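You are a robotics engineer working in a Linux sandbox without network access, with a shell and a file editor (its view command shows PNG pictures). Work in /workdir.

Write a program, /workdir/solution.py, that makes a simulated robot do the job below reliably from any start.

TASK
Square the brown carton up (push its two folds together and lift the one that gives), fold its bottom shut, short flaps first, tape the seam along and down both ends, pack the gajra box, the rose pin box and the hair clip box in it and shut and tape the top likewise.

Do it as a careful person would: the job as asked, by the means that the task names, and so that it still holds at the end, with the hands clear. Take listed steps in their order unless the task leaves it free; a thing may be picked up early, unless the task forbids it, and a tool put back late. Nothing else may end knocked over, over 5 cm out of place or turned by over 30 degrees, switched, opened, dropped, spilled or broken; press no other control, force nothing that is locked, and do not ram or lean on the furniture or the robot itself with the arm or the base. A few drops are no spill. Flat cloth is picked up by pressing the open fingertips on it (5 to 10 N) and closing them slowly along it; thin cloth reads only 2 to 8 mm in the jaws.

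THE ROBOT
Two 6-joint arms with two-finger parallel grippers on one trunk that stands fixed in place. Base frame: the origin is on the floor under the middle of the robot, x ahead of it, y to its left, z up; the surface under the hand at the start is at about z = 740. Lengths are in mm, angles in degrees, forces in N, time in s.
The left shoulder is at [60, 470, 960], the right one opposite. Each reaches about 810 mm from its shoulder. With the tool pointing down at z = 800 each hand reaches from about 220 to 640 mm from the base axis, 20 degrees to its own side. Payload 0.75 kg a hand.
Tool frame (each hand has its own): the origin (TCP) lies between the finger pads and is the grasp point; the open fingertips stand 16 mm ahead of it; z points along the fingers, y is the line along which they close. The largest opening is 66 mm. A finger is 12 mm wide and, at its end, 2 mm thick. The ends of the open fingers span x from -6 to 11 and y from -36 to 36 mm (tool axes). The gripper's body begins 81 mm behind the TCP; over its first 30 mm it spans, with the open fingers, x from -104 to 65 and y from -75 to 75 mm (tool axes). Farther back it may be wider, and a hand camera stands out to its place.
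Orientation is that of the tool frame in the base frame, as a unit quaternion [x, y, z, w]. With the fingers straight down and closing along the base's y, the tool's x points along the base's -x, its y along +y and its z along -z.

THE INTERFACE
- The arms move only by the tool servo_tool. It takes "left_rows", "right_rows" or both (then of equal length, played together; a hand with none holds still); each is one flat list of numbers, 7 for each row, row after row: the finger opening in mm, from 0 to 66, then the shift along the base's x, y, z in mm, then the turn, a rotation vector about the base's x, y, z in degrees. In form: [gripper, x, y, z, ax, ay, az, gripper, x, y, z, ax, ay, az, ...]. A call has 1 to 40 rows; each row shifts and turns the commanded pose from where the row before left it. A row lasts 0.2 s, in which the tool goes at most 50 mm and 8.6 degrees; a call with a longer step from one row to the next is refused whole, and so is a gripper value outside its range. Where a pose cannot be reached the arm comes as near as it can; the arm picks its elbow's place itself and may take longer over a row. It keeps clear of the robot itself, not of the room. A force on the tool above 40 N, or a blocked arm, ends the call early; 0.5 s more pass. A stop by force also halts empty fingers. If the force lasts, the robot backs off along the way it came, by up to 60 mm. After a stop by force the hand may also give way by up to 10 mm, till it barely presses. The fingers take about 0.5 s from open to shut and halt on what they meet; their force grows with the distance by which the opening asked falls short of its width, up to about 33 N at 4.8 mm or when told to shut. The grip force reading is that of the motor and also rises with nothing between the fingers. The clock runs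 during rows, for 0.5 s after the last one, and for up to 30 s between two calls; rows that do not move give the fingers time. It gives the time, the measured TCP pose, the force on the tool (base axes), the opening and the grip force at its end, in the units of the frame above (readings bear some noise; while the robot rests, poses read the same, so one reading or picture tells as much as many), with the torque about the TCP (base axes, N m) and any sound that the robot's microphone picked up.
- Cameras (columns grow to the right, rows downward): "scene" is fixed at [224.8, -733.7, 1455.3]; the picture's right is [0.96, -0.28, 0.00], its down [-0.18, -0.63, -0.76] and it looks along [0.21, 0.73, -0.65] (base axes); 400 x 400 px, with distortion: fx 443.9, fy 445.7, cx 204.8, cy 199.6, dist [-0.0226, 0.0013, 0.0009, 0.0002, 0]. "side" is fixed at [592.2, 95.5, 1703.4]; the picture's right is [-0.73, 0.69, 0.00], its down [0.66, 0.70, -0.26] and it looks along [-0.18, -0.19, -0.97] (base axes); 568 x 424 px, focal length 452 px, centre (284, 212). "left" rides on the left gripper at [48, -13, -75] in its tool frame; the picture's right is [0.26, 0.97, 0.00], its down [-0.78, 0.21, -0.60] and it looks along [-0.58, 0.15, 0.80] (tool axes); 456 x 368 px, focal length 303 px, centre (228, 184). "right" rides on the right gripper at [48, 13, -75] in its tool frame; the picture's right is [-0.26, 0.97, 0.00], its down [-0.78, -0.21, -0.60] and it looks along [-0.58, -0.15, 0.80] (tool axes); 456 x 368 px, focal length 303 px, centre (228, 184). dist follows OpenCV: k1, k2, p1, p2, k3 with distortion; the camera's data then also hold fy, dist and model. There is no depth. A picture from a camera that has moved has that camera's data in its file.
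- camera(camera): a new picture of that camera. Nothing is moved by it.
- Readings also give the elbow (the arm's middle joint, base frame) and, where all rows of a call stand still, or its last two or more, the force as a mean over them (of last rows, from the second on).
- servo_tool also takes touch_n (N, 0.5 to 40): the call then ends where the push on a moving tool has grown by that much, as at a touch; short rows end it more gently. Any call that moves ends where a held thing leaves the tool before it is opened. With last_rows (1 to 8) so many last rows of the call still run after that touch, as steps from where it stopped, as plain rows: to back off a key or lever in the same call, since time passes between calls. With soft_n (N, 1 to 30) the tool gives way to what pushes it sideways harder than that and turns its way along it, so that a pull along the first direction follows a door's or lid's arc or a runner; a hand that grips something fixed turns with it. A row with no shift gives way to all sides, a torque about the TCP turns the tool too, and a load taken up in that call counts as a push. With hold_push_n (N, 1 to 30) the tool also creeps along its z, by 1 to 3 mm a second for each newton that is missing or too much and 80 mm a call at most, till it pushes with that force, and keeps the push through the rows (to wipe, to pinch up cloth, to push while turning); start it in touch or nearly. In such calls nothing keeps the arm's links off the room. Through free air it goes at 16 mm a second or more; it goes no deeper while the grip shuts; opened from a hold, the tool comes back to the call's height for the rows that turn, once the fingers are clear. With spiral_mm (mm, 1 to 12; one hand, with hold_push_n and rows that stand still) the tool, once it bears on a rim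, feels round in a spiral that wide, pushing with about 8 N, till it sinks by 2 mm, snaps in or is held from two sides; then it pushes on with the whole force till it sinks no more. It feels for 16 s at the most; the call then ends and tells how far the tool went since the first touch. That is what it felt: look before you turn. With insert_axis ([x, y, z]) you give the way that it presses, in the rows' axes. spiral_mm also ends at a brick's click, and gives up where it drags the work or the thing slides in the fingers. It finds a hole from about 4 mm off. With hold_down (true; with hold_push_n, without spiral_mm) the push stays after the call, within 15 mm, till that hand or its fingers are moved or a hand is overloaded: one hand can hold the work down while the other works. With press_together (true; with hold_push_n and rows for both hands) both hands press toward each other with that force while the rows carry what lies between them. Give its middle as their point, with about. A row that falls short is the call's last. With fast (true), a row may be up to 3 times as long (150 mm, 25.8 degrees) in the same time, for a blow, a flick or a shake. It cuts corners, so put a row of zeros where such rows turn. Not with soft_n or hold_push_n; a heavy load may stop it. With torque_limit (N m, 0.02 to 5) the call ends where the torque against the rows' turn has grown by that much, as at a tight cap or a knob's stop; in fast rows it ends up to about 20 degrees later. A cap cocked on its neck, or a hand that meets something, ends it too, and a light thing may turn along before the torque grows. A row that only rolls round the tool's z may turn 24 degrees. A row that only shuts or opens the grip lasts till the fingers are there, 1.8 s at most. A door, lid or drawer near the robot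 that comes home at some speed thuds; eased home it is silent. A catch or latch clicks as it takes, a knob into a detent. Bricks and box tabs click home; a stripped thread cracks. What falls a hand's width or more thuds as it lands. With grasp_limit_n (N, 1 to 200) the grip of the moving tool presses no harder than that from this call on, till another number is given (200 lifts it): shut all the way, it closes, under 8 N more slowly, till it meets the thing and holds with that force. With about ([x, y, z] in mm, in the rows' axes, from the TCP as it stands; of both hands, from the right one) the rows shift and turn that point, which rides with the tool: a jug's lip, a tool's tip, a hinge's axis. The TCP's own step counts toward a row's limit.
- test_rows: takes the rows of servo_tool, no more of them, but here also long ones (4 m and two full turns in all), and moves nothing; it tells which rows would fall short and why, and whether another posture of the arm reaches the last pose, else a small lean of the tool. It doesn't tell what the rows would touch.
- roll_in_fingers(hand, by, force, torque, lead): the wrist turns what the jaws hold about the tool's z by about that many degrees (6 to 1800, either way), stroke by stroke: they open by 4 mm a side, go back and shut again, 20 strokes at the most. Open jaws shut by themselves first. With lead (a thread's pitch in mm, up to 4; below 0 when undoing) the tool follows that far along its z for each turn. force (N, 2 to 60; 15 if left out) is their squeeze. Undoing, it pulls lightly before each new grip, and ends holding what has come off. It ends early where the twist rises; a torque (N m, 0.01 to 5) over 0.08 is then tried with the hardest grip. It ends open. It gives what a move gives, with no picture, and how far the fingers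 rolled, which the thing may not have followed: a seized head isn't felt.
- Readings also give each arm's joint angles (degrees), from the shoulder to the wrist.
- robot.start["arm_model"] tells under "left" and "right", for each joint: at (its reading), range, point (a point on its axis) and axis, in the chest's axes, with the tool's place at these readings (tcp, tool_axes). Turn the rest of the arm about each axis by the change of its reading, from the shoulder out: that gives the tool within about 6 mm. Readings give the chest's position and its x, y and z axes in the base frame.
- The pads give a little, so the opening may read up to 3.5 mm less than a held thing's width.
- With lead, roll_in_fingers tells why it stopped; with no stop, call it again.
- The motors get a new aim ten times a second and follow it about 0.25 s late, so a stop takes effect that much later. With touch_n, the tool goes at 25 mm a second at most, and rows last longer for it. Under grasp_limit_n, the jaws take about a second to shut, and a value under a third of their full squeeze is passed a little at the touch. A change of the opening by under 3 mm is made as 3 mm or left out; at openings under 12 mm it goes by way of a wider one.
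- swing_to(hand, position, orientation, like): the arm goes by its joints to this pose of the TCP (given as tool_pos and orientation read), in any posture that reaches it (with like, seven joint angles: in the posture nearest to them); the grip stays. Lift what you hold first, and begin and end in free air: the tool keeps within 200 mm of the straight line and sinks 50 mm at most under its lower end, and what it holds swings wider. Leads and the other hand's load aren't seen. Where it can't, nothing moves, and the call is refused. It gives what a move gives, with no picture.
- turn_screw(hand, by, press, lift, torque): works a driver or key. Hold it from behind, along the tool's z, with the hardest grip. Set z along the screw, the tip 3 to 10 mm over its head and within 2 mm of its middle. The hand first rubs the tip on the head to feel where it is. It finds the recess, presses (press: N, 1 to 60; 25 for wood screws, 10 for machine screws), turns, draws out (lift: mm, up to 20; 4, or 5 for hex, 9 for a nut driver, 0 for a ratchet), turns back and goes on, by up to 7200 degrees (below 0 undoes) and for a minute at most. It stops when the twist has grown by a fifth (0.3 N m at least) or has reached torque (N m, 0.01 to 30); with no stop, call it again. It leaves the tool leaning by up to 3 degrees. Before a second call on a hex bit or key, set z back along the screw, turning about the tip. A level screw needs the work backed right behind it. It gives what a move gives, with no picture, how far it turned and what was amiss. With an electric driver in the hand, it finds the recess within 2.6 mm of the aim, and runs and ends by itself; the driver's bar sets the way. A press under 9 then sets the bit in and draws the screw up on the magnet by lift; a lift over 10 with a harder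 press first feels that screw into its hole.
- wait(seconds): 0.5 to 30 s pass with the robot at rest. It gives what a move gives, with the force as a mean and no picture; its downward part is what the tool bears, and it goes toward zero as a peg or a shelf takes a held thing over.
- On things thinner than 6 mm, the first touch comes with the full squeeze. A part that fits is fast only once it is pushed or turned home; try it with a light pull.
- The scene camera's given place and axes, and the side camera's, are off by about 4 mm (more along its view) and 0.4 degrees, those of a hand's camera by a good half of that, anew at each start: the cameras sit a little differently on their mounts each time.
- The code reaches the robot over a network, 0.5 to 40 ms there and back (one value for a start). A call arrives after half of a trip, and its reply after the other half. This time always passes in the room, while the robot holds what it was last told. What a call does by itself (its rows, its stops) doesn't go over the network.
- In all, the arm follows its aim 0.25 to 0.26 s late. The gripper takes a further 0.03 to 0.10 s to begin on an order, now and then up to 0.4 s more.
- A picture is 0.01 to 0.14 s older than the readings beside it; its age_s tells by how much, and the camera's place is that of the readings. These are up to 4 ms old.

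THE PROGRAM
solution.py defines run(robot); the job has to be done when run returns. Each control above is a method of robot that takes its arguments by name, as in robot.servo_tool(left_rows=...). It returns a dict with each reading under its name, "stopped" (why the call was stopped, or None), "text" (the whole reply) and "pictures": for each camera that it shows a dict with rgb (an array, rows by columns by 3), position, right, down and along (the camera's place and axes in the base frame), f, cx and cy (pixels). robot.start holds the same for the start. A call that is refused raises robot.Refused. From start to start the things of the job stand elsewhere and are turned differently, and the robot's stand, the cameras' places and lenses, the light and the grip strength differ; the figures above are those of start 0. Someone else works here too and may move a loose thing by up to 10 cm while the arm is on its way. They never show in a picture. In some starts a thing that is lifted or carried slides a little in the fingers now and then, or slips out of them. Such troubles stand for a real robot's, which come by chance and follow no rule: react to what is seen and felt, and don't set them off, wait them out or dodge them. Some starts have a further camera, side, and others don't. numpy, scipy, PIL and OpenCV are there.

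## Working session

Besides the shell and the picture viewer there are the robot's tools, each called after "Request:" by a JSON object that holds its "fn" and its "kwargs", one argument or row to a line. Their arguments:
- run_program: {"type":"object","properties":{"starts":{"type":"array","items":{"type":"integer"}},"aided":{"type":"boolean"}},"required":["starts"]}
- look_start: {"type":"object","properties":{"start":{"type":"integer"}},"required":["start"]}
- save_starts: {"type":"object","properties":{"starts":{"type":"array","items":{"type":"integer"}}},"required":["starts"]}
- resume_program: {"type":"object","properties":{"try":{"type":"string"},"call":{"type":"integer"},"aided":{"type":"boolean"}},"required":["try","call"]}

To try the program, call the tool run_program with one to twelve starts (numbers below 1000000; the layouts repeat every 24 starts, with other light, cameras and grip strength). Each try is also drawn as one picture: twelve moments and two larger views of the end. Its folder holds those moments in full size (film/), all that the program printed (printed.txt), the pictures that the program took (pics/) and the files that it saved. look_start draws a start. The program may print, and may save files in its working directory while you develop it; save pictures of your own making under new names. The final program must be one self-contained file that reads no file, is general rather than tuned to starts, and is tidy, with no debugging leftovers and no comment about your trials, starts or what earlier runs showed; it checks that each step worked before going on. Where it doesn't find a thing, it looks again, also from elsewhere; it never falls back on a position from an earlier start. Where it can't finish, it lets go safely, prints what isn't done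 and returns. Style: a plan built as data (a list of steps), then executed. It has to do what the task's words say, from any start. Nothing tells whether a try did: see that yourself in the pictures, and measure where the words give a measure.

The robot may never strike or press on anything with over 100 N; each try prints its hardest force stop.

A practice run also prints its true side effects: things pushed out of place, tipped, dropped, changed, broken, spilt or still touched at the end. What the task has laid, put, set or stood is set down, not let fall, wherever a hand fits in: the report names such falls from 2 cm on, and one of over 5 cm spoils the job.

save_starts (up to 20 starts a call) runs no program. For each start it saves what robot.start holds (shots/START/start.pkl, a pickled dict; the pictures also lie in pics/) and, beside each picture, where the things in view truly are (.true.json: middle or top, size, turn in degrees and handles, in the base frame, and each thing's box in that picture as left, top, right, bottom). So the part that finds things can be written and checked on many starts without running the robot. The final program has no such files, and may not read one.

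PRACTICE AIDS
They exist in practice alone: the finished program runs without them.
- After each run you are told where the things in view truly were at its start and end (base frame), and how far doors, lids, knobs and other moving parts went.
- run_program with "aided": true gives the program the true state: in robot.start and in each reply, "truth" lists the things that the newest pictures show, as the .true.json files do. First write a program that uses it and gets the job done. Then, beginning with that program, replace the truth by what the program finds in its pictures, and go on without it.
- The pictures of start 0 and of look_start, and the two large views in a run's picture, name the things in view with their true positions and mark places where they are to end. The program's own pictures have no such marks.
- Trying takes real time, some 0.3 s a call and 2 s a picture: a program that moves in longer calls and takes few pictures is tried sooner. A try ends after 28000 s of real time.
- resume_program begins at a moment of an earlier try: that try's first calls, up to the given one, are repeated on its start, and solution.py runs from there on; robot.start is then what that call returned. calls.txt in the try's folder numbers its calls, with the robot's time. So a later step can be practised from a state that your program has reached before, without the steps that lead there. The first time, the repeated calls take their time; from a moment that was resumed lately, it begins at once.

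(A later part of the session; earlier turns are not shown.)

Request:
{"fn": "run_program", "kwargs": {
  "starts": [98,99,100,101,102,103,104,105,106,107,108,109]
}}

```text
start 98: the program ran to its end; ended at 1356 s after 612 calls; force stops 0; side effects: none; picture: runs/131_start98/film.png
truly, at the start (base frame, mm): brown carton middle [415.0, -110.0, 742.0], turned -98.0 degrees; gajra box middle [347.0, 162.0, 758.0], turned -63.0 degrees; brown carton inside top [376.0, -105.0, 813.0], turned -98.0 degrees; rose pin box middle [447.0, 85.0, 755.0], turned 90.0 degrees; hair clip box middle [583.0, 137.0, 757.0], turned 79.0 degrees; brown carton left bottom flap middle [342.0, -69.0, 748.0], turned to 0.0 degrees (shut 90.0, open 0.0); brown carton front bottom flap middle [334.0, -99.0, 742.0], turned to 0.0 degrees (shut 90.0, open 0.0); brown carton back bottom flap middle [314.0, -237.0, 751.0], turned to 0.0 degrees (shut 90.0, open 0.0); brown carton left wall middle [419.0, -80.0, 748.0], turned to 2.0 degrees (shut 90.0, open 0.0); brown carton back wall middle [395.0, -249.0, 751.0], turned to 178.0 degrees (shut 90.0, open 0.0); brown carton right bottom flap middle [314.0, -267.0, 744.0], turned to -0.0 degrees (shut 90.0, open 0.0); brown carton right wall middle [390.0, -279.0, 744.0], turned to 2.0 degrees (shut 90.0, open 0.0); brown carton left top flap middle [496.0, -91.0, 748.0], turned to 0.0 degrees (shut 90.0, open 0.0); brown carton front top flap middle [495.0, -122.0, 742.0], turned to 0.0 degrees (shut 90.0, open 0.0); brown carton back top flap middle [475.0, -260.0, 751.0], turned to 0.0 degrees (shut 90.0, open 0.0); red tape gun middle [427.0, -432.0, 769.0], turned 4.0 degrees
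truly, at the end (base frame, mm): brown carton middle [357.0, -87.0, 787.0], turned 161.0 degrees; red tape gun middle [426.0, -419.0, 769.0], turned 15.0 degrees; silk kerchief middle [463.0, -641.0, 765.0], its own corners [[355.0, -660.0, 804.0], [375.0, -545.0, 740.0], [603.0, -679.0, 741.0], [513.0, -765.0, 776.0]], 27% lying open; brown carton back top flap middle [388.0, 17.0, 833.0], turned to 90.3 degrees (shut 90.0, open 0.0); brown carton back wall middle [399.0, 51.0, 787.0], turned to 91.6 degrees (shut 90.0, open 0.0); brown carton right top flap middle [315.0, 4.0, 829.0], turned to 90.0 degrees (shut 90.0, open 0.0)
truly, parts that move: brown carton left bottom flap turns from 90 (shut) to 0 (open) degrees: 0 at the start, -0.2 to 131.5 on the way, 89.7 at the end; brown carton front bottom flap turns from 90 (shut) to 0 (open) degrees: 0 at the start, -0.6 to 90.3 on the way, 89.9 at the end; brown carton back bottom flap turns from 90 (shut) to 0 (open) degrees: 0 at the start, -0.2 to 90.4 on the way, 89.9 at the end; brown carton left wall turns from 90 (shut) to 0 (open) degrees: 2 at the start, 2 to 135 on the way, 88.4 at the end; brown carton back wall turns from 90 (shut) to 0 (open) degrees: 178 at the start, 45 to 178 on the way, 91.6 at the end; brown carton right bottom flap turns from 90 (shut) to 0 (open) degrees: -0 at the start, -0 to 134.4 on the way, 89.7 at the end; brown carton right wall turns from 90 (shut) to 0 (open) degrees: 2 at the start, 2 to 135 on the way, 88.4 at the end; brown carton left top flap turns from 90 (shut) to 0 (open) degrees: 0 at the start, 0 to 128.8 on the way, 90 at the end
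The carton is packed and taped shut.

start 99: the program crashed; ended at 1065 s after 446 calls; force stops 2, the hardest at 56 N; side effects: gajra box is still touched; picture: runs/131_start99/film.png
truly, at the start (base frame, mm): gajra box middle [299.0, 128.0, 758.0], turned -166.0 degrees; brown carton inside top [406.0, -126.0, 813.0], turned -96.0 degrees; rose pin box middle [430.0, 150.0, 755.0], turned -90.0 degrees; hair clip box middle [459.0, 25.0, 757.0], turned -9.0 degrees; brown carton back bottom flap middle [350.0, -261.0, 751.0], turned to 0.0 degrees (shut 90.0, open 0.0); brown carton back wall middle [430.0, -270.0, 751.0], turned to 178.0 degrees (shut 90.0, open 0.0); brown carton right bottom flap middle [350.0, -291.0, 744.0], turned to -0.0 degrees (shut 90.0, open 0.0); brown carton front bottom flap middle [364.0, -122.0, 742.0], turned to 0.0 degrees (shut 90.0, open 0.0); brown carton right wall middle [427.0, -300.0, 744.0], turned to 2.0 degrees (shut 90.0, open 0.0); brown carton left bottom flap middle [371.0, -92.0, 748.0], turned to 0.0 degrees (shut 90.0, open 0.0); brown carton left wall middle [448.0, -101.0, 748.0], turned to 2.0 degrees (shut 90.0, open 0.0); brown carton back top flap middle [511.0, -278.0, 751.0], turned to 0.0 degrees (shut 90.0, open 0.0); brown carton right top flap middle [504.0, -308.0, 744.0], turned to -0.0 degrees (shut 90.0, open 0.0); brown carton front top flap middle [526.0, -139.0, 742.0], turned to 0.0 degrees (shut 90.0, open 0.0); brown carton left top flap middle [525.0, -109.0, 748.0], turned to 0.0 degrees (shut 90.0, open 0.0); red tape gun middle [412.0, -487.0, 769.0], turned 2.0 degrees
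truly, at the end (base frame, mm): brown carton middle [323.0, -171.0, 856.0], turned -2.0 degrees; gajra box middle [299.0, 123.0, 771.0], turned -165.0 degrees; brown carton inside top [326.0, -99.0, 896.0], turned -2.0 degrees; rose pin box middle [433.0, 157.0, 755.0], turned -92.0 degrees; hair clip box middle [513.0, 190.0, 757.0], turned 0.0 degrees; brown carton back wall middle [332.0, -28.0, 856.0], turned to 91.6 degrees (shut 90.0, open 0.0); brown carton front top flap middle [323.0, -171.0, 775.0], turned to -0.0 degrees (shut 90.0, open 0.0); brown carton back top flap middle [332.0, -28.0, 775.0], turned to 0.9 degrees (shut 90.0, open 0.0); brown carton back bottom flap middle [331.0, -63.0, 902.0], turned to 90.3 degrees (shut 90.0, open 0.0); brown carton front bottom flap middle [324.0, -136.0, 902.0], turned to 90.1 degrees (shut 90.0, open 0.0); brown carton right bottom flap middle [394.0, -101.0, 898.0], turned to 90.0 degrees (shut 90.0, open 0.0); brown carton left bottom flap middle [261.0, -98.0, 898.0], turned to 90.0 degrees (shut 90.0, open 0.0); brown carton right wall middle [429.0, -103.0, 856.0], turned to 88.4 degrees (shut 90.0, open 0.0); brown carton left wall middle [226.0, -95.0, 856.0], turned to 88.4 degrees (shut 90.0, open 0.0); brown carton right top flap middle [429.0, -103.0, 779.0], turned to 0.0 degrees (shut 90.0, open 0.0); brown carton left top flap middle [226.0, -95.0, 779.0], turned to -0.0 degrees (shut 90.0, open 0.0)
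truly, parts that move: brown carton back bottom flap turns from 90 (shut) to 0 (open) degrees: 0 at the start, -0.3 to 90.4 on the way, 90.3 at the end; brown carton back wall turns from 90 (shut) to 0 (open) degrees: 178 at the start, 45 to 178 on the way, 91.6 at the end; brown carton right bottom flap turns from 90 (shut) to 0 (open) degrees: -0 at the start, -0.1 to 137.6 on the way, 90 at the end; brown carton front bottom flap turns from 90 (shut) to 0 (open) degrees: 0 at the start, 0 to 90.4 on the way, 90.1 at the end; brown carton right wall turns from 90 (shut) to 0 (open) degrees: 2 at the start, 2 to 135 on the way, 88.4 at the end; brown carton left bottom flap turns from 90 (shut) to 0 (open) degrees: 0 at the start, 0 to 136.2 on the way, 90 at the end; brown carton left wall turns from 90 (shut) to 0 (open) degrees: 2 at the start, 2 to 135 on the way, 88.4 at the end; brown carton back top flap turns from 90 (shut) to 0 (open) degrees: 0 at the start, 0 to 3.8 on the way, 0.9 at the end
Trying to shut and tape the bottom: stopped in row 7 (right hand): the force on the tool passed its limit at 54 N (the readings are from after the stop).
Trying to shut and tape the bottom: something has been moved.
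Trying to shut and tape the bottom: stopped in row 7 (right hand): the force on the tool passed its limit at 56 N (the readings are from after the stop).
Trying to shut and tape the bottom: stopped in row 29 (right hand): the held thing left the tool.
Trying to shut and tape the bottom: stopped in row 8 (right hand): the held thing left the tool.
Traceback (most recent call last):
  File "solution.py", line 2246, in run
    if not execute(job, name, steps):
           ~~~~~~~^^^^^^^^^^^^^^^^^^
  File "solution.py", line 2235, in execute
    action(job, *arguments)
    ~~~~~~^^^^^^^^^^^^^^^^^
  File "solution.py", line 2101, in turn_over
    self.confirm(carton)
    ~~~~~~~~~~~~^^^^^^^^
  File "solution.py", line 1216, in confirm
    if not (self.doubted and self.doubted.apart(thing) < 6) and self.eyes.has_moved(thing):
                             ~~~~~~~~~~~~~~~~~~^^^^^^^
  File "solution.py", line 435, in apart
    turn = abs(wrap(self.yaw - other.yaw)) + abs(self.roll - other.roll)
                                                             ^^^^^^^^^^
AttributeError: 'Carton' object has no attribute 'roll'

start 100: the program ran to its end; ended at 1501 s after 655 calls; force stops 0; side effects: none; picture: runs/131_start100/film.png
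truly, at the start (base frame, mm): brown carton middle [439.0, -140.0, 742.0], turned -88.0 degrees; gajra box middle [303.0, 68.0, 758.0], turned 88.0 degrees; brown carton inside top [400.0, -141.0, 813.0], turned -88.0 degrees; rose pin box middle [416.0, 136.0, 755.0], turned -105.0 degrees; hair clip box middle [506.0, 98.0, 757.0], turned -107.0 degrees; brown carton front bottom flap middle [358.0, -143.0, 742.0], turned to 0.0 degrees (shut 90.0, open 0.0); brown carton left bottom flap middle [361.0, -113.0, 748.0], turned to 0.0 degrees (shut 90.0, open 0.0); brown carton left wall middle [438.0, -110.0, 748.0], turned to 2.0 degrees (shut 90.0, open 0.0); brown carton back bottom flap middle [364.0, -283.0, 751.0], turned to 0.0 degrees (shut 90.0, open 0.0); brown carton back wall middle [445.0, -280.0, 751.0], turned to 178.0 degrees (shut 90.0, open 0.0); brown carton left top flap middle [515.0, -106.0, 748.0], turned to 0.0 degrees (shut 90.0, open 0.0); brown carton front top flap middle [520.0, -136.0, 742.0], turned to 0.0 degrees (shut 90.0, open 0.0); brown carton back top flap middle [526.0, -276.0, 751.0], turned to -0.0 degrees (shut 90.0, open 0.0); carton leaflet middle [655.0, -183.0, 873.0], turned -89.0 degrees; red tape gun middle [432.0, -499.0, 769.0], turned 3.0 degrees
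truly, at the end (base frame, mm): brown carton middle [347.0, -91.0, 787.0], turned 160.0 degrees; silk kerchief middle [413.0, -691.0, 765.0], its own corners [[305.0, -710.0, 804.0], [325.0, -595.0, 740.0], [553.0, -729.0, 741.0], [463.0, -815.0, 776.0]], 27% lying open; red tape gun middle [445.0, -496.0, 769.0], turned 5.0 degrees; brown carton back top flap middle [386.0, 10.0, 833.0], turned to 90.3 degrees (shut 90.0, open 0.0); brown carton right top flap middle [311.0, -1.0, 829.0], turned to 90.0 degrees (shut 90.0, open 0.0); brown carton back wall middle [398.0, 43.0, 787.0], turned to 89.8 degrees (shut 90.0, open 0.0)
truly, parts that move: brown carton front bottom flap turns from 90 (shut) to 0 (open) degrees: 0 at the start, -0.2 to 90.4 on the way, 90 at the end; brown carton left bottom flap turns from 90 (shut) to 0 (open) degrees: 0 at the start, 0 to 134.9 on the way, 89.7 at the end; brown carton left wall turns from 90 (shut) to 0 (open) degrees: 2 at the start, 2 to 135 on the way, 90.2 at the end; brown carton back bottom flap turns from 90 (shut) to 0 (open) degrees: 0 at the start, -1.9 to 90.4 on the way, 90.1 at the end; brown carton back wall turns from 90 (shut) to 0 (open) degrees: 178 at the start, 45 to 178 on the way, 89.8 at the end; brown carton left top flap turns from 90 (shut) to 0 (open) degrees: 0 at the start, 0 to 129.3 on the way, 90 at the end; brown carton front top flap turns from 90 (shut) to 0 (open) degrees: 0 at the start, -1.8 to 90.3 on the way, 90.2 at the end; brown carton back top flap turns from 90 (shut) to 0 (open) degrees: -0 at the start, -112 to 90.3 on the way, 90.3 at the end
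The carton is packed and taped shut.

start 101: the program ran to its end; ended at 1251 s after 698 calls; force stops 0; side effects: gajra box on the floor; picture: runs/131_start101/film.png
truly, at the start (base frame, mm): gajra box middle [353.0, 4.0, 758.0], turned -86.0 degrees; brown carton inside top [403.0, -216.0, 813.0], turned -90.0 degrees; rose pin box middle [453.0, 4.0, 755.0], turned -95.0 degrees; hair clip box middle [595.0, -95.0, 757.0], turned 84.0 degrees; brown carton back bottom flap middle [362.0, -356.0, 751.0], turned to 0.0 degrees (shut 90.0, open 0.0); brown carton right bottom flap middle [366.0, -386.0, 744.0], turned to -0.0 degrees (shut 90.0, open 0.0); brown carton back wall middle [443.0, -356.0, 751.0], turned to 178.0 degrees (shut 90.0, open 0.0); brown carton right wall middle [443.0, -386.0, 744.0], turned to 2.0 degrees (shut 90.0, open 0.0); brown carton front bottom flap middle [362.0, -216.0, 742.0], turned to 0.0 degrees (shut 90.0, open 0.0); brown carton left bottom flap middle [366.0, -186.0, 748.0], turned to 0.0 degrees (shut 90.0, open 0.0); brown carton back top flap middle [524.0, -356.0, 751.0], turned to 0.0 degrees (shut 90.0, open 0.0); brown carton left wall middle [443.0, -186.0, 748.0], turned to 2.0 degrees (shut 90.0, open 0.0); brown carton right top flap middle [520.0, -386.0, 744.0], turned to -0.0 degrees (shut 90.0, open 0.0); brown carton front top flap middle [524.0, -216.0, 742.0], turned to 0.0 degrees (shut 90.0, open 0.0); brown carton left top flap middle [520.0, -186.0, 748.0], turned to 0.0 degrees (shut 90.0, open 0.0); red tape gun middle [462.0, -587.0, 769.0], turned 2.0 degrees
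truly, at the end (base frame, mm): brown carton middle [351.0, -307.0, 787.0], turned 161.0 degrees; gajra box middle [355.0, 462.0, 18.0], turned 101.0 degrees; brown carton inside top [374.0, -239.0, 748.0], turned 161.0 degrees; rose pin box middle [466.0, 89.0, 755.0], turned 0.0 degrees; hair clip box middle [580.0, 22.0, 757.0], turned 85.0 degrees; brown carton front top flap middle [351.0, -307.0, 869.0], turned to 0.2 degrees (shut 90.0, open 0.0); brown carton right top flap middle [277.0, -206.0, 865.0], turned to 0.0 degrees (shut 90.0, open 0.0); brown carton left top flap middle [470.0, -271.0, 865.0], turned to 0.0 degrees (shut 90.0, open 0.0); brown carton right wall middle [277.0, -206.0, 787.0], turned to 89.6 degrees (shut 90.0, open 0.0); brown carton back top flap middle [407.0, -140.0, 848.0], turned to -64.7 degrees (shut 90.0, open 0.0); brown carton front bottom flap middle [362.0, -273.0, 742.0], turned to 90.0 degrees (shut 90.0, open 0.0); brown carton left wall middle [470.0, -271.0, 787.0], turned to 89.6 degrees (shut 90.0, open 0.0); brown carton right bottom flap middle [311.0, -217.0, 746.0], turned to 89.9 degrees (shut 90.0, open 0.0); brown carton back wall middle [396.0, -170.0, 787.0], turned to 90.4 degrees (shut 90.0, open 0.0); brown carton left bottom flap middle [436.0, -260.0, 746.0], turned to 89.9 degrees (shut 90.0, open 0.0); brown carton back bottom flap middle [385.0, -204.0, 742.0], turned to 90.2 degrees (shut 90.0, open 0.0)
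truly, parts that move: brown carton back bottom flap turns from 90 (shut) to 0 (open) degrees: 0 at the start, -1.8 to 90.4 on the way, 90.2 at the end; brown carton right bottom flap turns from 90 (shut) to 0 (open) degrees: -0 at the start, -0 to 140.1 on the way, 89.9 at the end; brown carton back wall turns from 90 (shut) to 0 (open) degrees: 178 at the start, 45 to 178 on the way, 90.4 at the end; brown carton right wall turns from 90 (shut) to 0 (open) degrees: 2 at the start, 2 to 135 on the way, 89.6 at the end; brown carton front bottom flap turns from 90 (shut) to 0 (open) degrees: 0 at the start, 0 to 90.4 on the way, 90 at the end; brown carton left bottom flap turns from 90 (shut) to 0 (open) degrees: 0 at the start, 0 to 138.2 on the way, 89.9 at the end; brown carton back top flap turns from 90 (shut) to 0 (open) degrees: 0 at the start, -114 to 4.9 on the way, -64.7 at the end; brown carton left wall turns from 90 (shut) to 0 (open) degrees: 2 at the start, 2 to 135 on the way, 89.6 at the end
Trying to pack the gajra box: the gajra box is not to be seen.
Trying to pack the gajra box: the gajra box is not to be seen.
Trying to pack the gajra box: the gajra box is not to be seen.
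Trying to pack the gajra box: the gajra box is not to be seen.
Trying to pack the gajra box: the gajra box is not to be seen.
Trying to pack the gajra box: the gajra box is not to be seen.
Trying to pack the gajra box: the gajra box is not to be seen.
Trying to pack the gajra box: the gajra box is not to be seen.
Trying to pack the gajra box: the gajra box is not to be seen.
Trying to pack the gajra box: the gajra box is not to be seen.
Trying to pack the gajra box: the gajra box is not to be seen.
Trying to pack the gajra box: the gajra box is not to be seen.
Not done: pack the gajra box; pack the hair clip box; pack the rose pin box; shut and tape the top.

start 102: the program ran to its end; ended at 2208 s after 800 calls; force stops 0; side effects: none; picture: runs/131_start102/film.png
truly, at the start (base frame, mm): brown carton middle [366.0, -62.0, 742.0], turned -60.0 degrees; gajra box middle [390.0, 175.0, 758.0], turned 152.0 degrees; brown carton inside top [332.0, -82.0, 813.0], turned -60.0 degrees; rose pin box middle [699.0, 173.0, 755.0], turned -49.0 degrees; hair clip box middle [523.0, 91.0, 757.0], turned 48.0 degrees; brown carton back bottom flap middle [366.0, -224.0, 751.0], turned to 0.0 degrees (shut 90.0, open 0.0); brown carton back wall middle [437.0, -183.0, 751.0], turned to 178.0 degrees (shut 90.0, open 0.0); brown carton front bottom flap middle [296.0, -103.0, 742.0], turned to 0.0 degrees (shut 90.0, open 0.0); brown carton back top flap middle [507.0, -142.0, 751.0], turned to 0.0 degrees (shut 90.0, open 0.0); brown carton left bottom flap middle [284.0, -75.0, 748.0], turned to 0.0 degrees (shut 90.0, open 0.0); brown carton left wall middle [351.0, -36.0, 748.0], turned to 2.0 degrees (shut 90.0, open 0.0); brown carton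 front top flap middle [436.0, -21.0, 742.0], turned to 0.0 degrees (shut 90.0, open 0.0); brown carton left top flap middle [418.0, 3.0, 748.0], turned to 0.0 degrees (shut 90.0, open 0.0); red tape gun middle [441.0, -393.0, 769.0], turned -1.0 degrees; carton leaflet middle [734.0, -147.0, 873.0], turned -92.0 degrees
truly, at the end (base frame, mm): brown carton middle [354.0, -272.0, 788.0], turned 162.0 degrees; gajra box middle [436.0, -223.0, 765.0], turned -110.0 degrees; brown carton inside top [376.0, -203.0, 748.0], turned 162.0 degrees; rose pin box middle [373.0, -204.0, 759.0], turned -107.0 degrees; hair clip box middle [316.0, -176.0, 764.0], turned -107.0 degrees; brown carton front top flap middle [354.0, -272.0, 869.0], turned to 0.1 degrees (shut 90.0, open 0.0); silk kerchief middle [463.0, -641.0, 765.0], its own corners [[355.0, -660.0, 804.0], [375.0, -545.0, 740.0], [603.0, -679.0, 741.0], [513.0, -765.0, 776.0]], 27% lying open; red tape gun middle [441.0, -393.0, 769.0], turned -2.0 degrees; brown carton left top flap middle [473.0, -234.0, 865.0], turned to -0.0 degrees (shut 90.0, open 0.0); brown carton right top flap middle [278.0, -172.0, 865.0], turned to 0.0 degrees (shut 90.0, open 0.0)
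truly, parts that move: brown carton back bottom flap turns from 90 (shut) to 0 (open) degrees: 0 at the start, -0.1 to 90.4 on the way, 90.2 at the end; brown carton back wall turns from 90 (shut) to 0 (open) degrees: 178 at the start, 45 to 178 on the way, 90.5 at the end; brown carton front bottom flap turns from 90 (shut) to 0 (open) degrees: 0 at the start, -0.3 to 90.4 on the way, 89.9 at the end; brown carton back top flap turns from 90 (shut) to 0 (open) degrees: 0 at the start, -112.6 to 5.1 on the way, -63.4 at the end; brown carton left bottom flap turns from 90 (shut) to 0 (open) degrees: 0 at the start, -0.1 to 134.5 on the way, 89.9 at the end; brown carton left wall turns from 90 (shut) to 0 (open) degrees: 2 at the start, 2 to 135 on the way, 89.5 at the end; brown carton front top flap turns from 90 (shut) to 0 (open) degrees: 0 at the start, -4.5 to 2.5 on the way, 0.1 at the end; brown carton left top flap turns from 90 (shut) to 0 (open) degrees: 0 at the start, 0 to 0 on the way, -0 at the end
Trying to shut and tape the bottom: the gun has slipped or caught on the carton.
Trying to shut and tape the top: the tape gun is not to be seen.
Trying to shut and tape the top: the tape gun is not to be seen.
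Trying to shut and tape the top: the tape gun is not to be seen.
Trying to shut and tape the top: the tape gun is not to be seen.
Trying to shut and tape the top: the tape gun is not to be seen.
Trying to shut and tape the top: the tape gun is not to be seen.
Trying to shut and tape the top: the tape gun is not to be seen.
Trying to shut and tape the top: the tape gun is not to be seen.
Trying to shut and tape the top: the tape gun is not to be seen.
Trying to shut and tape the top: the tape gun is not to be seen.
Trying to shut and tape the top: the tape gun is not to be seen.
Trying to shut and tape the top: the tape gun is not to be seen.
Not done: shut and tape the top.

start 103: the program ran to its end; ended at 1576 s after 713 calls; force stops 0; side effects: none; picture: runs/131_start103/film.png
truly, at the start (base frame, mm): brown carton middle [407.0, -83.0, 742.0], turned -70.0 degrees; gajra box middle [349.0, 160.0, 758.0], turned -168.0 degrees; brown carton inside top [370.0, -97.0, 813.0], turned -70.0 degrees; rose pin box middle [494.0, 107.0, 755.0], turned 159.0 degrees; hair clip box middle [644.0, 159.0, 757.0], turned -176.0 degrees; brown carton left bottom flap middle [324.0, -82.0, 748.0], turned to 0.0 degrees (shut 90.0, open 0.0); brown carton front bottom flap middle [331.0, -112.0, 742.0], turned to 0.0 degrees (shut 90.0, open 0.0); brown carton left top flap middle [469.0, -28.0, 748.0], turned to 0.0 degrees (shut 90.0, open 0.0); brown carton left wall middle [396.0, -55.0, 748.0], turned to 2.0 degrees (shut 90.0, open 0.0); brown carton back bottom flap middle [379.0, -243.0, 751.0], turned to 0.0 degrees (shut 90.0, open 0.0); brown carton front top flap middle [483.0, -55.0, 742.0], turned to 0.0 degrees (shut 90.0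, open 0.0); brown carton back wall middle [456.0, -215.0, 751.0], turned to 178.0 degrees (shut 90.0, open 0.0); brown carton back top flap middle [532.0, -186.0, 751.0], turned to 0.0 degrees (shut 90.0, open 0.0)
truly, at the end (base frame, mm): brown carton middle [360.0, -92.0, 787.0], turned 161.0 degrees; red tape gun middle [449.0, -446.0, 769.0], turned -10.0 degrees; brown carton front top flap middle [372.0, -58.0, 833.0], turned to 90.2 degrees (shut 90.0, open 0.0); silk kerchief middle [463.0, -641.0, 765.0], its own corners [[355.0, -660.0, 804.0], [375.0, -545.0, 740.0], [603.0, -679.0, 741.0], [513.0, -765.0, 776.0]], 27% lying open; brown carton left top flap middle [445.0, -45.0, 829.0], turned to 90.0 degrees (shut 90.0, open 0.0); brown carton back top flap middle [393.0, 11.0, 833.0], turned to 90.3 degrees (shut 90.0, open 0.0); brown carton back wall middle [405.0, 45.0, 787.0], turned to 90.9 degrees (shut 90.0, open 0.0); brown carton right top flap middle [320.0, -2.0, 829.0], turned to 90.0 degrees (shut 90.0, open 0.0)
truly, parts that move: brown carton left bottom flap turns from 90 (shut) to 0 (open) degrees: 0 at the start, 0 to 133.6 on the way, 89.8 at the end; brown carton front bottom flap turns from 90 (shut) to 0 (open) degrees: 0 at the start, -1 to 90.3 on the way, 90 at the end; brown carton left top flap turns from 90 (shut) to 0 (open) degrees: 0 at the start, -0.4 to 126.9 on the way, 90 at the end; brown carton left wall turns from 90 (shut) to 0 (open) degrees: 2 at the start, 2 to 135 on the way, 89.1 at the end; brown carton back bottom flap turns from 90 (shut) to 0 (open) degrees: 0 at the start, -0.4 to 90.4 on the way, 90 at the end; brown carton front top flap turns from 90 (shut) to 0 (open) degrees: 0 at the start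, -0.8 to 90.4 on the way, 90.2 at the end; brown carton back wall turns from 90 (shut) to 0 (open) degrees: 178 at the start, 45 to 178 on the way, 90.9 at the end; brown carton back top flap turns from 90 (shut) to 0 (open) degrees: 0 at the start, -113.2 to 90.3 on the way, 90.3 at the end
Trying to shut and tape the top: stopped (right hand): the held thing left the tool.
Trying to shut and tape the top: stopped in row 13 (right hand): the held thing left the tool.
The carton is packed and taped shut.

start 104: the program ran to its end; ended at 1828 s after 768 calls; force stops 0; side effects: none; picture: runs/131_start104/film.png
truly, at the start (base frame, mm): brown carton middle [393.0, -116.0, 742.0], turned -90.0 degrees; gajra box middle [303.0, 104.0, 758.0], turned -86.0 degrees; brown carton inside top [353.0, -116.0, 813.0], turned -90.0 degrees; rose pin box middle [423.0, 45.0, 755.0], turned -91.0 degrees; hair clip box middle [591.0, 103.0, 757.0], turned 123.0 degrees; brown carton back wall middle [393.0, -256.0, 751.0], turned to 178.0 degrees (shut 90.0, open 0.0); brown carton back bottom flap middle [312.0, -256.0, 751.0], turned to 0.0 degrees (shut 90.0, open 0.0); brown carton back top flap middle [474.0, -256.0, 751.0], turned to 0.0 degrees (shut 90.0, open 0.0); brown carton left bottom flap middle [316.0, -86.0, 748.0], turned to 0.0 degrees (shut 90.0, open 0.0); brown carton left wall middle [393.0, -86.0, 748.0], turned to 2.0 degrees (shut 90.0, open 0.0); brown carton front bottom flap middle [312.0, -116.0, 742.0], turned to 0.0 degrees (shut 90.0, open 0.0); brown carton front top flap middle [474.0, -116.0, 742.0], turned to 0.0 degrees (shut 90.0, open 0.0); brown carton left top flap middle [470.0, -86.0, 748.0],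 turned to 0.0 degrees (shut 90.0, open 0.0); red tape gun middle [412.0, -487.0, 769.0], turned 2.0 degrees; carton leaflet middle [692.0, -186.0, 873.0], turned -90.0 degrees
truly, at the end (base frame, mm): brown carton middle [372.0, -87.0, 787.0], turned 159.0 degrees; silk kerchief middle [413.0, -691.0, 765.0], its own corners [[305.0, -710.0, 804.0], [325.0, -595.0, 740.0], [553.0, -729.0, 741.0], [463.0, -815.0, 776.0]], 27% lying open; red tape gun middle [406.0, -485.0, 769.0], turned 6.0 degrees; brown carton right top flap middle [335.0, 4.0, 829.0], turned to 90.0 degrees (shut 90.0, open 0.0); brown carton back top flap middle [410.0, 14.0, 833.0], turned to 90.3 degrees (shut 90.0, open 0.0)
truly, parts that move: brown carton back wall turns from 90 (shut) to 0 (open) degrees: 178 at the start, 45 to 178 on the way, 90.5 at the end; brown carton back bottom flap turns from 90 (shut) to 0 (open) degrees: 0 at the start, -1.4 to 90.4 on the way, 90 at the end; brown carton back top flap turns from 90 (shut) to 0 (open) degrees: 0 at the start, -115.1 to 90.4 on the way, 90.3 at the end; brown carton left bottom flap turns from 90 (shut) to 0 (open) degrees: 0 at the start, -0.2 to 138.9 on the way, 89.7 at the end; brown carton left wall turns from 90 (shut) to 0 (open) degrees: 2 at the start, 2 to 135 on the way, 89.5 at the end; brown carton front bottom flap turns from 90 (shut) to 0 (open) degrees: 0 at the start, -0.1 to 90.4 on the way, 90 at the end; brown carton front top flap turns from 90 (shut) to 0 (open) degrees: 0 at the start, -1.8 to 90.4 on the way, 90.2 at the end; brown carton left top flap turns from 90 (shut) to 0 (open) degrees: 0 at the start, 0 to 129.2 on the way, 90 at the end
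Trying to shut and tape the top: stopped in row 8 (right hand): the held thing left the tool.
Trying to shut and tape the top: stopped in row 4 (right hand): the held thing left the tool.
Trying to shut and tape the top: stopped in row 6 (right hand): the held thing left the tool.
Trying to shut and tape the top: stopped (right hand): the held thing left the tool.
The carton is packed and taped shut.

start 105: the program ran to its end; ended at 2390 s after 987 calls; force stops 0; side effects: none; picture: runs/131_start105/film.png
truly, at the start (base frame, mm): brown carton middle [424.0, -131.0, 742.0], turned -102.0 degrees; gajra box middle [384.0, 162.0, 758.0], turned -173.0 degrees; brown carton inside top [386.0, -123.0, 813.0], turned -102.0 degrees; rose pin box middle [500.0, 32.0, 755.0], turned -174.0 degrees; hair clip box middle [626.0, 151.0, 757.0], turned -68.0 degrees; brown carton back wall middle [394.0, -268.0, 751.0], turned to 178.0 degrees (shut 90.0, open 0.0); brown carton back bottom flap middle [315.0, -250.0, 751.0], turned to 0.0 degrees (shut 90.0, open 0.0); brown carton back top flap middle [474.0, -285.0, 751.0], turned to 0.0 degrees (shut 90.0, open 0.0); brown carton front bottom flap middle [345.0, -114.0, 742.0], turned to 0.0 degrees (shut 90.0, open 0.0); brown carton left wall middle [431.0, -102.0, 748.0], turned to 2.0 degrees (shut 90.0, open 0.0); brown carton left bottom flap middle [355.0, -85.0, 748.0], turned to 0.0 degrees (shut 90.0, open 0.0); brown carton front top flap middle [504.0, -149.0, 742.0], turned to 0.0 degrees (shut 90.0, open 0.0); brown carton left top flap middle [506.0, -118.0, 748.0], turned to 0.0 degrees (shut 90.0, open 0.0); red tape gun middle [447.0, -458.0, 769.0], turned -3.0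 degrees; carton leaflet middle [716.0, -156.0, 873.0], turned -91.0 degrees
truly, at the end (base frame, mm): brown carton middle [366.0, -70.0, 787.0], turned 160.0 degrees; red tape gun middle [455.0, -472.0, 769.0], turned -14.0 degrees; silk kerchief middle [463.0, -691.0, 765.0], its own corners [[355.0, -710.0, 804.0], [375.0, -595.0, 740.0], [603.0, -729.0, 741.0], [513.0, -815.0, 776.0]], 27% lying open
truly, parts that move: brown carton back wall turns from 90 (shut) to 0 (open) degrees: 178 at the start, 45 to 178 on the way, 90.3 at the end; brown carton back bottom flap turns from 90 (shut) to 0 (open) degrees: 0 at the start, -0.8 to 90.4 on the way, 90 at the end; brown carton back top flap turns from 90 (shut) to 0 (open) degrees: 0 at the start, -116.3 to 90.3 on the way, 90.3 at the end; brown carton front bottom flap turns from 90 (shut) to 0 (open) degrees: 0 at the start, -0.1 to 90.4 on the way, 90 at the end; brown carton left wall turns from 90 (shut) to 0 (open) degrees: 2 at the start, 2 to 135 on the way, 89.7 at the end; brown carton left bottom flap turns from 90 (shut) to 0 (open) degrees: 0 at the start, -0.2 to 135.3 on the way, 89.7 at the end; brown carton front top flap turns from 90 (shut) to 0 (open) degrees: 0 at the start, -0.4 to 90.4 on the way, 90.3 at the end; brown carton left top flap turns from 90 (shut) to 0 (open) degrees: 0 at the start, 0 to 129 on the way, 90 at the end
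Trying to shut and tape the top: the gun has slipped or caught on the carton.
Trying to shut and tape the top: the tape has a gap on the seam.
Trying to shut and tape the top: the tape has a gap on the seam.
Trying to shut and tape the top: stopped in row 3 (right hand): the held thing left the tool.
Perhaps not done: the tape on the seam.
The carton is packed and taped shut.

start 106: the program ran to its end; ended at 1823 s after 831 calls; force stops 0; side effects: none; picture: runs/131_start106/film.png
truly, at the start (base frame, mm): gajra box middle [342.0, 102.0, 758.0], turned -2.0 degrees; brown carton inside top [403.0, -66.0, 813.0], turned -90.0 degrees; rose pin box middle [405.0, 202.0, 755.0], turned 43.0 degrees; hair clip box middle [633.0, 141.0, 757.0], turned 63.0 degrees; brown carton left bottom flap middle [366.0, -36.0, 748.0], turned to 0.0 degrees (shut 90.0, open 0.0); brown carton front bottom flap middle [362.0, -66.0, 742.0], turned to 0.0 degrees (shut 90.0, open 0.0); brown carton back bottom flap middle [362.0, -206.0, 751.0], turned to 0.0 degrees (shut 90.0, open 0.0); brown carton right bottom flap middle [366.0, -236.0, 744.0], turned to -0.0 degrees (shut 90.0, open 0.0); brown carton left wall middle [443.0, -36.0, 748.0], turned to 2.0 degrees (shut 90.0, open 0.0); brown carton left top flap middle [520.0, -36.0, 748.0], turned to 0.0 degrees (shut 90.0, open 0.0); brown carton back wall middle [443.0, -206.0, 751.0], turned to 178.0 degrees (shut 90.0, open 0.0); brown carton right wall middle [443.0, -236.0, 744.0], turned to 2.0 degrees (shut 90.0, open 0.0); brown carton front top flap middle [524.0, -66.0, 742.0], turned to 0.0 degrees (shut 90.0, open 0.0); brown carton back top flap middle [524.0, -206.0, 751.0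], turned to 0.0 degrees (shut 90.0, open 0.0); brown carton right top flap middle [520.0, -236.0, 744.0], turned to -0.0 degrees (shut 90.0, open 0.0)
truly, at the end (base frame, mm): brown carton middle [363.0, -91.0, 787.0], turned 164.0 degrees; silk kerchief middle [463.0, -641.0, 765.0], its own corners [[355.0, -660.0, 804.0], [375.0, -545.0, 740.0], [603.0, -679.0, 741.0], [513.0, -765.0, 776.0]], 27% lying open; red tape gun middle [471.0, -425.0, 769.0], turned 14.0 degrees; brown carton back top flap middle [390.0, 14.0, 833.0], turned to 90.3 degrees (shut 90.0, open 0.0); brown carton back wall middle [400.0, 48.0, 787.0], turned to 91.1 degrees (shut 90.0, open 0.0)
truly, parts that move: brown carton left bottom flap turns from 90 (shut) to 0 (open) degrees: 0 at the start, -0.1 to 135.3 on the way, 89.7 at the end; brown carton front bottom flap turns from 90 (shut) to 0 (open) degrees: 0 at the start, -0.4 to 90.4 on the way, 90 at the end; brown carton back bottom flap turns from 90 (shut) to 0 (open) degrees: 0 at the start, -0.2 to 90.4 on the way, 90 at the end; brown carton right bottom flap turns from 90 (shut) to 0 (open) degrees: -0 at the start, -0 to 132.9 on the way, 89.7 at the end; brown carton left wall turns from 90 (shut) to 0 (open) degrees: 2 at the start, 2 to 135 on the way, 88.9 at the end; brown carton left top flap turns from 90 (shut) to 0 (open) degrees: 0 at the start, 0 to 129.1 on the way, 90 at the end; brown carton back wall turns from 90 (shut) to 0 (open) degrees: 178 at the start, 45 to 178 on the way, 91.1 at the end; brown carton right wall turns from 90 (shut) to 0 (open) degrees: 2 at the start, 2 to 135 on the way, 88.9 at the end
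Trying to square the carton up: the carton did not open.
Trying to shut and tape the top: the tape does not stick to the seam.
The carton is packed and taped shut.

start 107: the program ran to its end; ended at 1372 s after 607 calls; force stops 0; side effects: none; picture: runs/131_start107/film.png
truly, at the start (base frame, mm): gajra box middle [345.0, 148.0, 758.0], turned -106.0 degrees; brown carton inside top [424.0, -106.0, 813.0], turned -111.0 degrees; rose pin box middle [517.0, 125.0, 755.0], turned -121.0 degrees; hair clip box middle [658.0, 160.0, 757.0], turned 8.0 degrees; brown carton back bottom flap middle [336.0, -222.0, 751.0], turned to 0.0 degrees (shut 90.0, open 0.0); brown carton back wall middle [412.0, -251.0, 751.0], turned to 178.0 degrees (shut 90.0, open 0.0); brown carton front bottom flap middle [385.0, -91.0, 742.0], turned to 0.0 degrees (shut 90.0, open 0.0); brown carton back top flap middle [488.0, -279.0, 751.0], turned to 0.0 degrees (shut 90.0, open 0.0); brown carton left bottom flap middle [399.0, -64.0, 748.0], turned to 0.0 degrees (shut 90.0, open 0.0); brown carton left wall middle [472.0, -91.0, 748.0], turned to 2.0 degrees (shut 90.0, open 0.0); brown carton front top flap middle [537.0, -148.0, 742.0], turned to 0.0 degrees (shut 90.0, open 0.0); brown carton left top flap middle [544.0, -119.0, 748.0], turned to 0.0 degrees (shut 90.0, open 0.0); carton leaflet middle [729.0, -153.0, 873.0], turned -86.0 degrees; red tape gun middle [549.0, -493.0, 769.0], turned -4.0 degrees
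truly, at the end (base frame, mm): brown carton middle [359.0, -84.0, 787.0], turned 162.0 degrees; red tape gun middle [549.0, -483.0, 769.0], turned 8.0 degrees; silk kerchief middle [463.0, -691.0, 765.0], its own corners [[355.0, -710.0, 804.0], [375.0, -595.0, 740.0], [603.0, -729.0, 741.0], [513.0, -815.0, 776.0]], 27% lying open
truly, parts that move: brown carton back bottom flap turns from 90 (shut) to 0 (open) degrees: 0 at the start, -0.1 to 90.4 on the way, 90 at the end; brown carton back wall turns from 90 (shut) to 0 (open) degrees: 178 at the start, 45 to 178 on the way, 91.6 at the end; brown carton front bottom flap turns from 90 (shut) to 0 (open) degrees: 0 at the start, 0 to 90.4 on the way, 90 at the end; brown carton back top flap turns from 90 (shut) to 0 (open) degrees: 0 at the start, -117.8 to 90.4 on the way, 90.3 at the end; brown carton left bottom flap turns from 90 (shut) to 0 (open) degrees: 0 at the start, 0 to 134 on the way, 89.7 at the end; brown carton left wall turns from 90 (shut) to 0 (open) degrees: 2 at the start, 2 to 135 on the way, 88.4 at the end; brown carton front top flap turns from 90 (shut) to 0 (open) degrees: 0 at the start, -1.6 to 90.4 on the way, 90.3 at the end; brown carton left top flap turns from 90 (shut) to 0 (open) degrees: 0 at the start, 0 to 128.4 on the way, 90 at the end
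The carton is packed and taped shut.

start 108: the program ran to its end; ended at 1665 s after 801 calls; force stops 0; side effects: none; picture: runs/131_start108/film.png
truly, at the start (base frame, mm): brown carton middle [443.0, -66.0, 742.0], turned -90.0 degrees; gajra box middle [363.0, 180.0, 758.0], turned 73.0 degrees; brown carton inside top [403.0, -66.0, 813.0], turned -90.0 degrees; rose pin box middle [469.0, 170.0, 755.0], turned 72.0 degrees; hair clip box middle [594.0, 182.0, 757.0], turned -57.0 degrees; brown carton front bottom flap middle [362.0, -66.0, 742.0], turned to 0.0 degrees (shut 90.0, open 0.0); brown carton left bottom flap middle [366.0, -36.0, 748.0], turned to 0.0 degrees (shut 90.0, open 0.0); brown carton back bottom flap middle [362.0, -206.0, 751.0], turned to 0.0 degrees (shut 90.0, open 0.0); brown carton left wall middle [443.0, -36.0, 748.0], turned to 2.0 degrees (shut 90.0, open 0.0); brown carton back wall middle [443.0, -206.0, 751.0], turned to 178.0 degrees (shut 90.0, open 0.0); brown carton right bottom flap middle [366.0, -236.0, 744.0], turned to -0.0 degrees (shut 90.0, open 0.0); brown carton right wall middle [443.0, -236.0, 744.0], turned to 2.0 degrees (shut 90.0, open 0.0); brown carton left top flap middle [520.0, -36.0, 748.0], turned to 0.0 degrees (shut 90.0, open 0.0); brown carton front top flap middle [524.0, -66.0, 742.0], turned to 0.0 degrees (shut 90.0, open 0.0); brown carton back top flap middle [524.0, -206.0, 751.0], turned to 0.0 degrees (shut 90.0, open 0.0); brown carton right top flap middle [520.0, -236.0, 744.0], turned to -0.0 degrees (shut 90.0, open 0.0)
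truly, at the end (base frame, mm): brown carton middle [356.0, -83.0, 787.0], turned 162.0 degrees; red tape gun middle [462.0, -427.0, 769.0], turned 15.0 degrees; brown carton front top flap middle [367.0, -49.0, 833.0], turned to 90.2 degrees (shut 90.0, open 0.0); silk kerchief middle [463.0, -641.0, 765.0], its own corners [[355.0, -660.0, 804.0], [375.0, -545.0, 740.0], [603.0, -679.0, 741.0], [513.0, -765.0, 776.0]], 27% lying open; brown carton back top flap middle [389.0, 20.0, 833.0], turned to 90.3 degrees (shut 90.0, open 0.0); brown carton left top flap middle [441.0, -35.0, 829.0], turned to 90.0 degrees (shut 90.0, open 0.0); brown carton back wall middle [400.0, 54.0, 787.0], turned to 90.3 degrees (shut 90.0, open 0.0); brown carton right top flap middle [315.0, 6.0, 829.0], turned to 90.0 degrees (shut 90.0, open 0.0)
truly, parts that move: brown carton front bottom flap turns from 90 (shut) to 0 (open) degrees: 0 at the start, -0.6 to 90.4 on the way, 90 at the end; brown carton left bottom flap turns from 90 (shut) to 0 (open) degrees: 0 at the start, -0.2 to 134.2 on the way, 89.7 at the end; brown carton back bottom flap turns from 90 (shut) to 0 (open) degrees: 0 at the start, -0.2 to 90.4 on the way, 90 at the end; brown carton left wall turns from 90 (shut) to 0 (open) degrees: 2 at the start, 2 to 134.9 on the way, 89.7 at the end; brown carton back wall turns from 90 (shut) to 0 (open) degrees: 178 at the start, 45.1 to 178 on the way, 90.3 at the end; brown carton right bottom flap turns from 90 (shut) to 0 (open) degrees: -0 at the start, -0 to 136.3 on the way, 89.7 at the end; brown carton right wall turns from 90 (shut) to 0 (open) degrees: 2 at the start, 2 to 134.9 on the way, 89.7 at the end; brown carton left top flap turns from 90 (shut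) to 0 (open) degrees: 0 at the start, 0 to 125.9 on the way, 90 at the end
Trying to shut and tape the bottom: the tape does not stick to the wall.
The carton is packed and taped shut.

start 109: the program ran to its end; ended at 1586 s after 705 calls; force stops 0; side effects: none; picture: runs/131_start109/film.png
truly, at the start (base frame, mm): brown carton middle [473.0, -22.0, 742.0], turned -97.0 degrees; gajra box middle [318.0, 163.0, 758.0], turned -110.0 degrees; brown carton inside top [434.0, -18.0, 813.0], turned -97.0 degrees; rose pin box middle [441.0, 185.0, 755.0], turned 96.0 degrees; hair clip box middle [594.0, 191.0, 757.0], turned 50.0 degrees; brown carton back bottom flap middle [376.0, -152.0, 751.0], turned to 0.0 degrees (shut 90.0, open 0.0); brown carton front bottom flap middle [392.0, -13.0, 742.0], turned to 0.0 degrees (shut 90.0, open 0.0); brown carton left bottom flap middle [400.0, 17.0, 748.0], turned to 0.0 degrees (shut 90.0, open 0.0); brown carton right bottom flap middle [376.0, -182.0, 744.0], turned to -0.0 degrees (shut 90.0, open 0.0); brown carton back wall middle [457.0, -161.0, 751.0], turned to 178.0 degrees (shut 90.0, open 0.0); brown carton left wall middle [477.0, 8.0, 748.0], turned to 2.0 degrees (shut 90.0, open 0.0); brown carton right wall middle [453.0, -191.0, 744.0], turned to 2.0 degrees (shut 90.0, open 0.0); brown carton back top flap middle [538.0, -171.0, 751.0], turned to 0.0 degrees (shut 90.0, open 0.0); brown carton left top flap middle [554.0, -1.0, 748.0], turned to 0.0 degrees (shut 90.0, open 0.0); brown carton front top flap middle [554.0, -32.0, 742.0], turned to 0.0 degrees (shut 90.0, open 0.0); brown carton right top flap middle [530.0, -200.0, 744.0], turned to -0.0 degrees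 (shut 90.0, open 0.0)
truly, at the end (base frame, mm): brown carton middle [351.0, -90.0, 787.0], turned 161.0 degrees; silk kerchief middle [463.0, -641.0, 765.0], its own corners [[355.0, -660.0, 804.0], [375.0, -545.0, 740.0], [603.0, -679.0, 741.0], [513.0, -765.0, 776.0]], 27% lying open; red tape gun middle [459.0, -420.0, 769.0], turned -8.0 degrees; brown carton back top flap middle [385.0, 12.0, 833.0], turned to 90.3 degrees (shut 90.0, open 0.0); brown carton back wall middle [397.0, 46.0, 787.0], turned to 90.5 degrees (shut 90.0, open 0.0)
truly, parts that move: brown carton back bottom flap turns from 90 (shut) to 0 (open) degrees: 0 at the start, -2.8 to 90.4 on the way, 90 at the end; brown carton front bottom flap turns from 90 (shut) to 0 (open) degrees: 0 at the start, -0.2 to 90.4 on the way, 90 at the end; brown carton left bottom flap turns from 90 (shut) to 0 (open) degrees: 0 at the start, 0 to 136 on the way, 89.7 at the end; brown carton right bottom flap turns from 90 (shut) to 0 (open) degrees: -0 at the start, -0 to 132.4 on the way, 89.8 at the end; brown carton back wall turns from 90 (shut) to 0 (open) degrees: 178 at the start, 45 to 178 on the way, 90.5 at the end; brown carton left wall turns from 90 (shut) to 0 (open) degrees: 2 at the start, 2 to 135 on the way, 89.5 at the end; brown carton right wall turns from 90 (shut) to 0 (open) degrees: 2 at the start, 2 to 135 on the way, 89.5 at the end; brown carton back top flap turns from 90 (shut) to 0 (open) degrees: 0 at the start, -113.9 to 90.3 on the way, 90.3 at the end
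Trying to shut and tape the top: stopped in row 26 (right hand): the held thing left the tool.
The carton is packed and taped shut.
```

```bash
cd /workdir; ls runs/131_start101 | head; ls runs/131_start101/pics | grep png | wc -l; ls runs/131_start101/pics | grep png | head -70 | tr '\n' ' '; head -5 runs/131_start101/calls.txt; grep -n "camera" runs/131_start101/calls.txt | head -3; cat mont.py
```

```text
calls.txt
film
film.png
pics
printed.txt
solution.py
246
000_left.png 000_right.png 000_scene.png 000_side.png 004_side.png 005_scene.png 010_left.png 015_left.png 019_left.png 024_left.png 030_right.png 034_right.png 038_right.png 045_right.png 049_side.png 050_scene.png 051_side.png 053_scene.png 055_left.png 067_side.png 068_scene.png 070_left.png 084_side.png 085_scene.png 090_side.png 091_scene.png 096_side.png 097_scene.png 098_side.png 099_scene.png 106_side.png 107_scene.png 110_side.png 111_scene.png 137_side.png 138_scene.png 140_side.png 141_scene.png 146_side.png 147_scene.png 155_side.png 156_scene.png 161_side.png 162_scene.png 164_side.png 165_scene.png 174_side.png 175_scene.png 176_side.png 177_scene.png 179_side.png 180_scene.png 189_side.png 190_scene.png 191_side.png 192_scene.png 194_side.png 195_scene.png 202_side.png 203_scene.png 206_side.png 207_scene.png 223_side.png 224_scene.png 225_side.png 226_scene.png 227_left.png 228_side.png 229_scene.png 232_side.png 1 4.4 s servo_tool
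2 6.4 s servo_tool
3 6.4 s camera
4 6.5 s camera
5 17.8 s servo_tool
3:3 6.4 s camera
4:4 6.5 s camera
8:8 22.4 s camera
#!/usr/bin/env python3
"""mont.py out cols scale files..."""
import sys,cv2,numpy as np,os
out,cols,sc=sys.argv[1],int(sys.argv[2]),float(sys.argv[3])
ims=[]
for f in sys.argv[4:]:
    im=cv2.imread(f)
    im=cv2.resize(im,None,fx=sc,fy=sc,interpolation=cv2.INTER_CUBIC if sc>1 else cv2.INTER_AREA)
    cv2.putText(im,os.path.basename(f)[:-4],(4,16),0,0.55,(0,255,255),2)
    ims.append(im)
H=max(i.shape[0] for i in ims);W=max(i.shape[1] for i in ims)
rows=(len(ims)+cols-1)//cols
M=np.zeros((rows*H,cols*W,3),np.uint8)
for k,i in enumerate(ims):
    M[k//cols*H:k//cols*H+i.shape[0],k%cols*W:k%cols*W+i.shape[1]]=i
cv2.imwrite(out,M)
```

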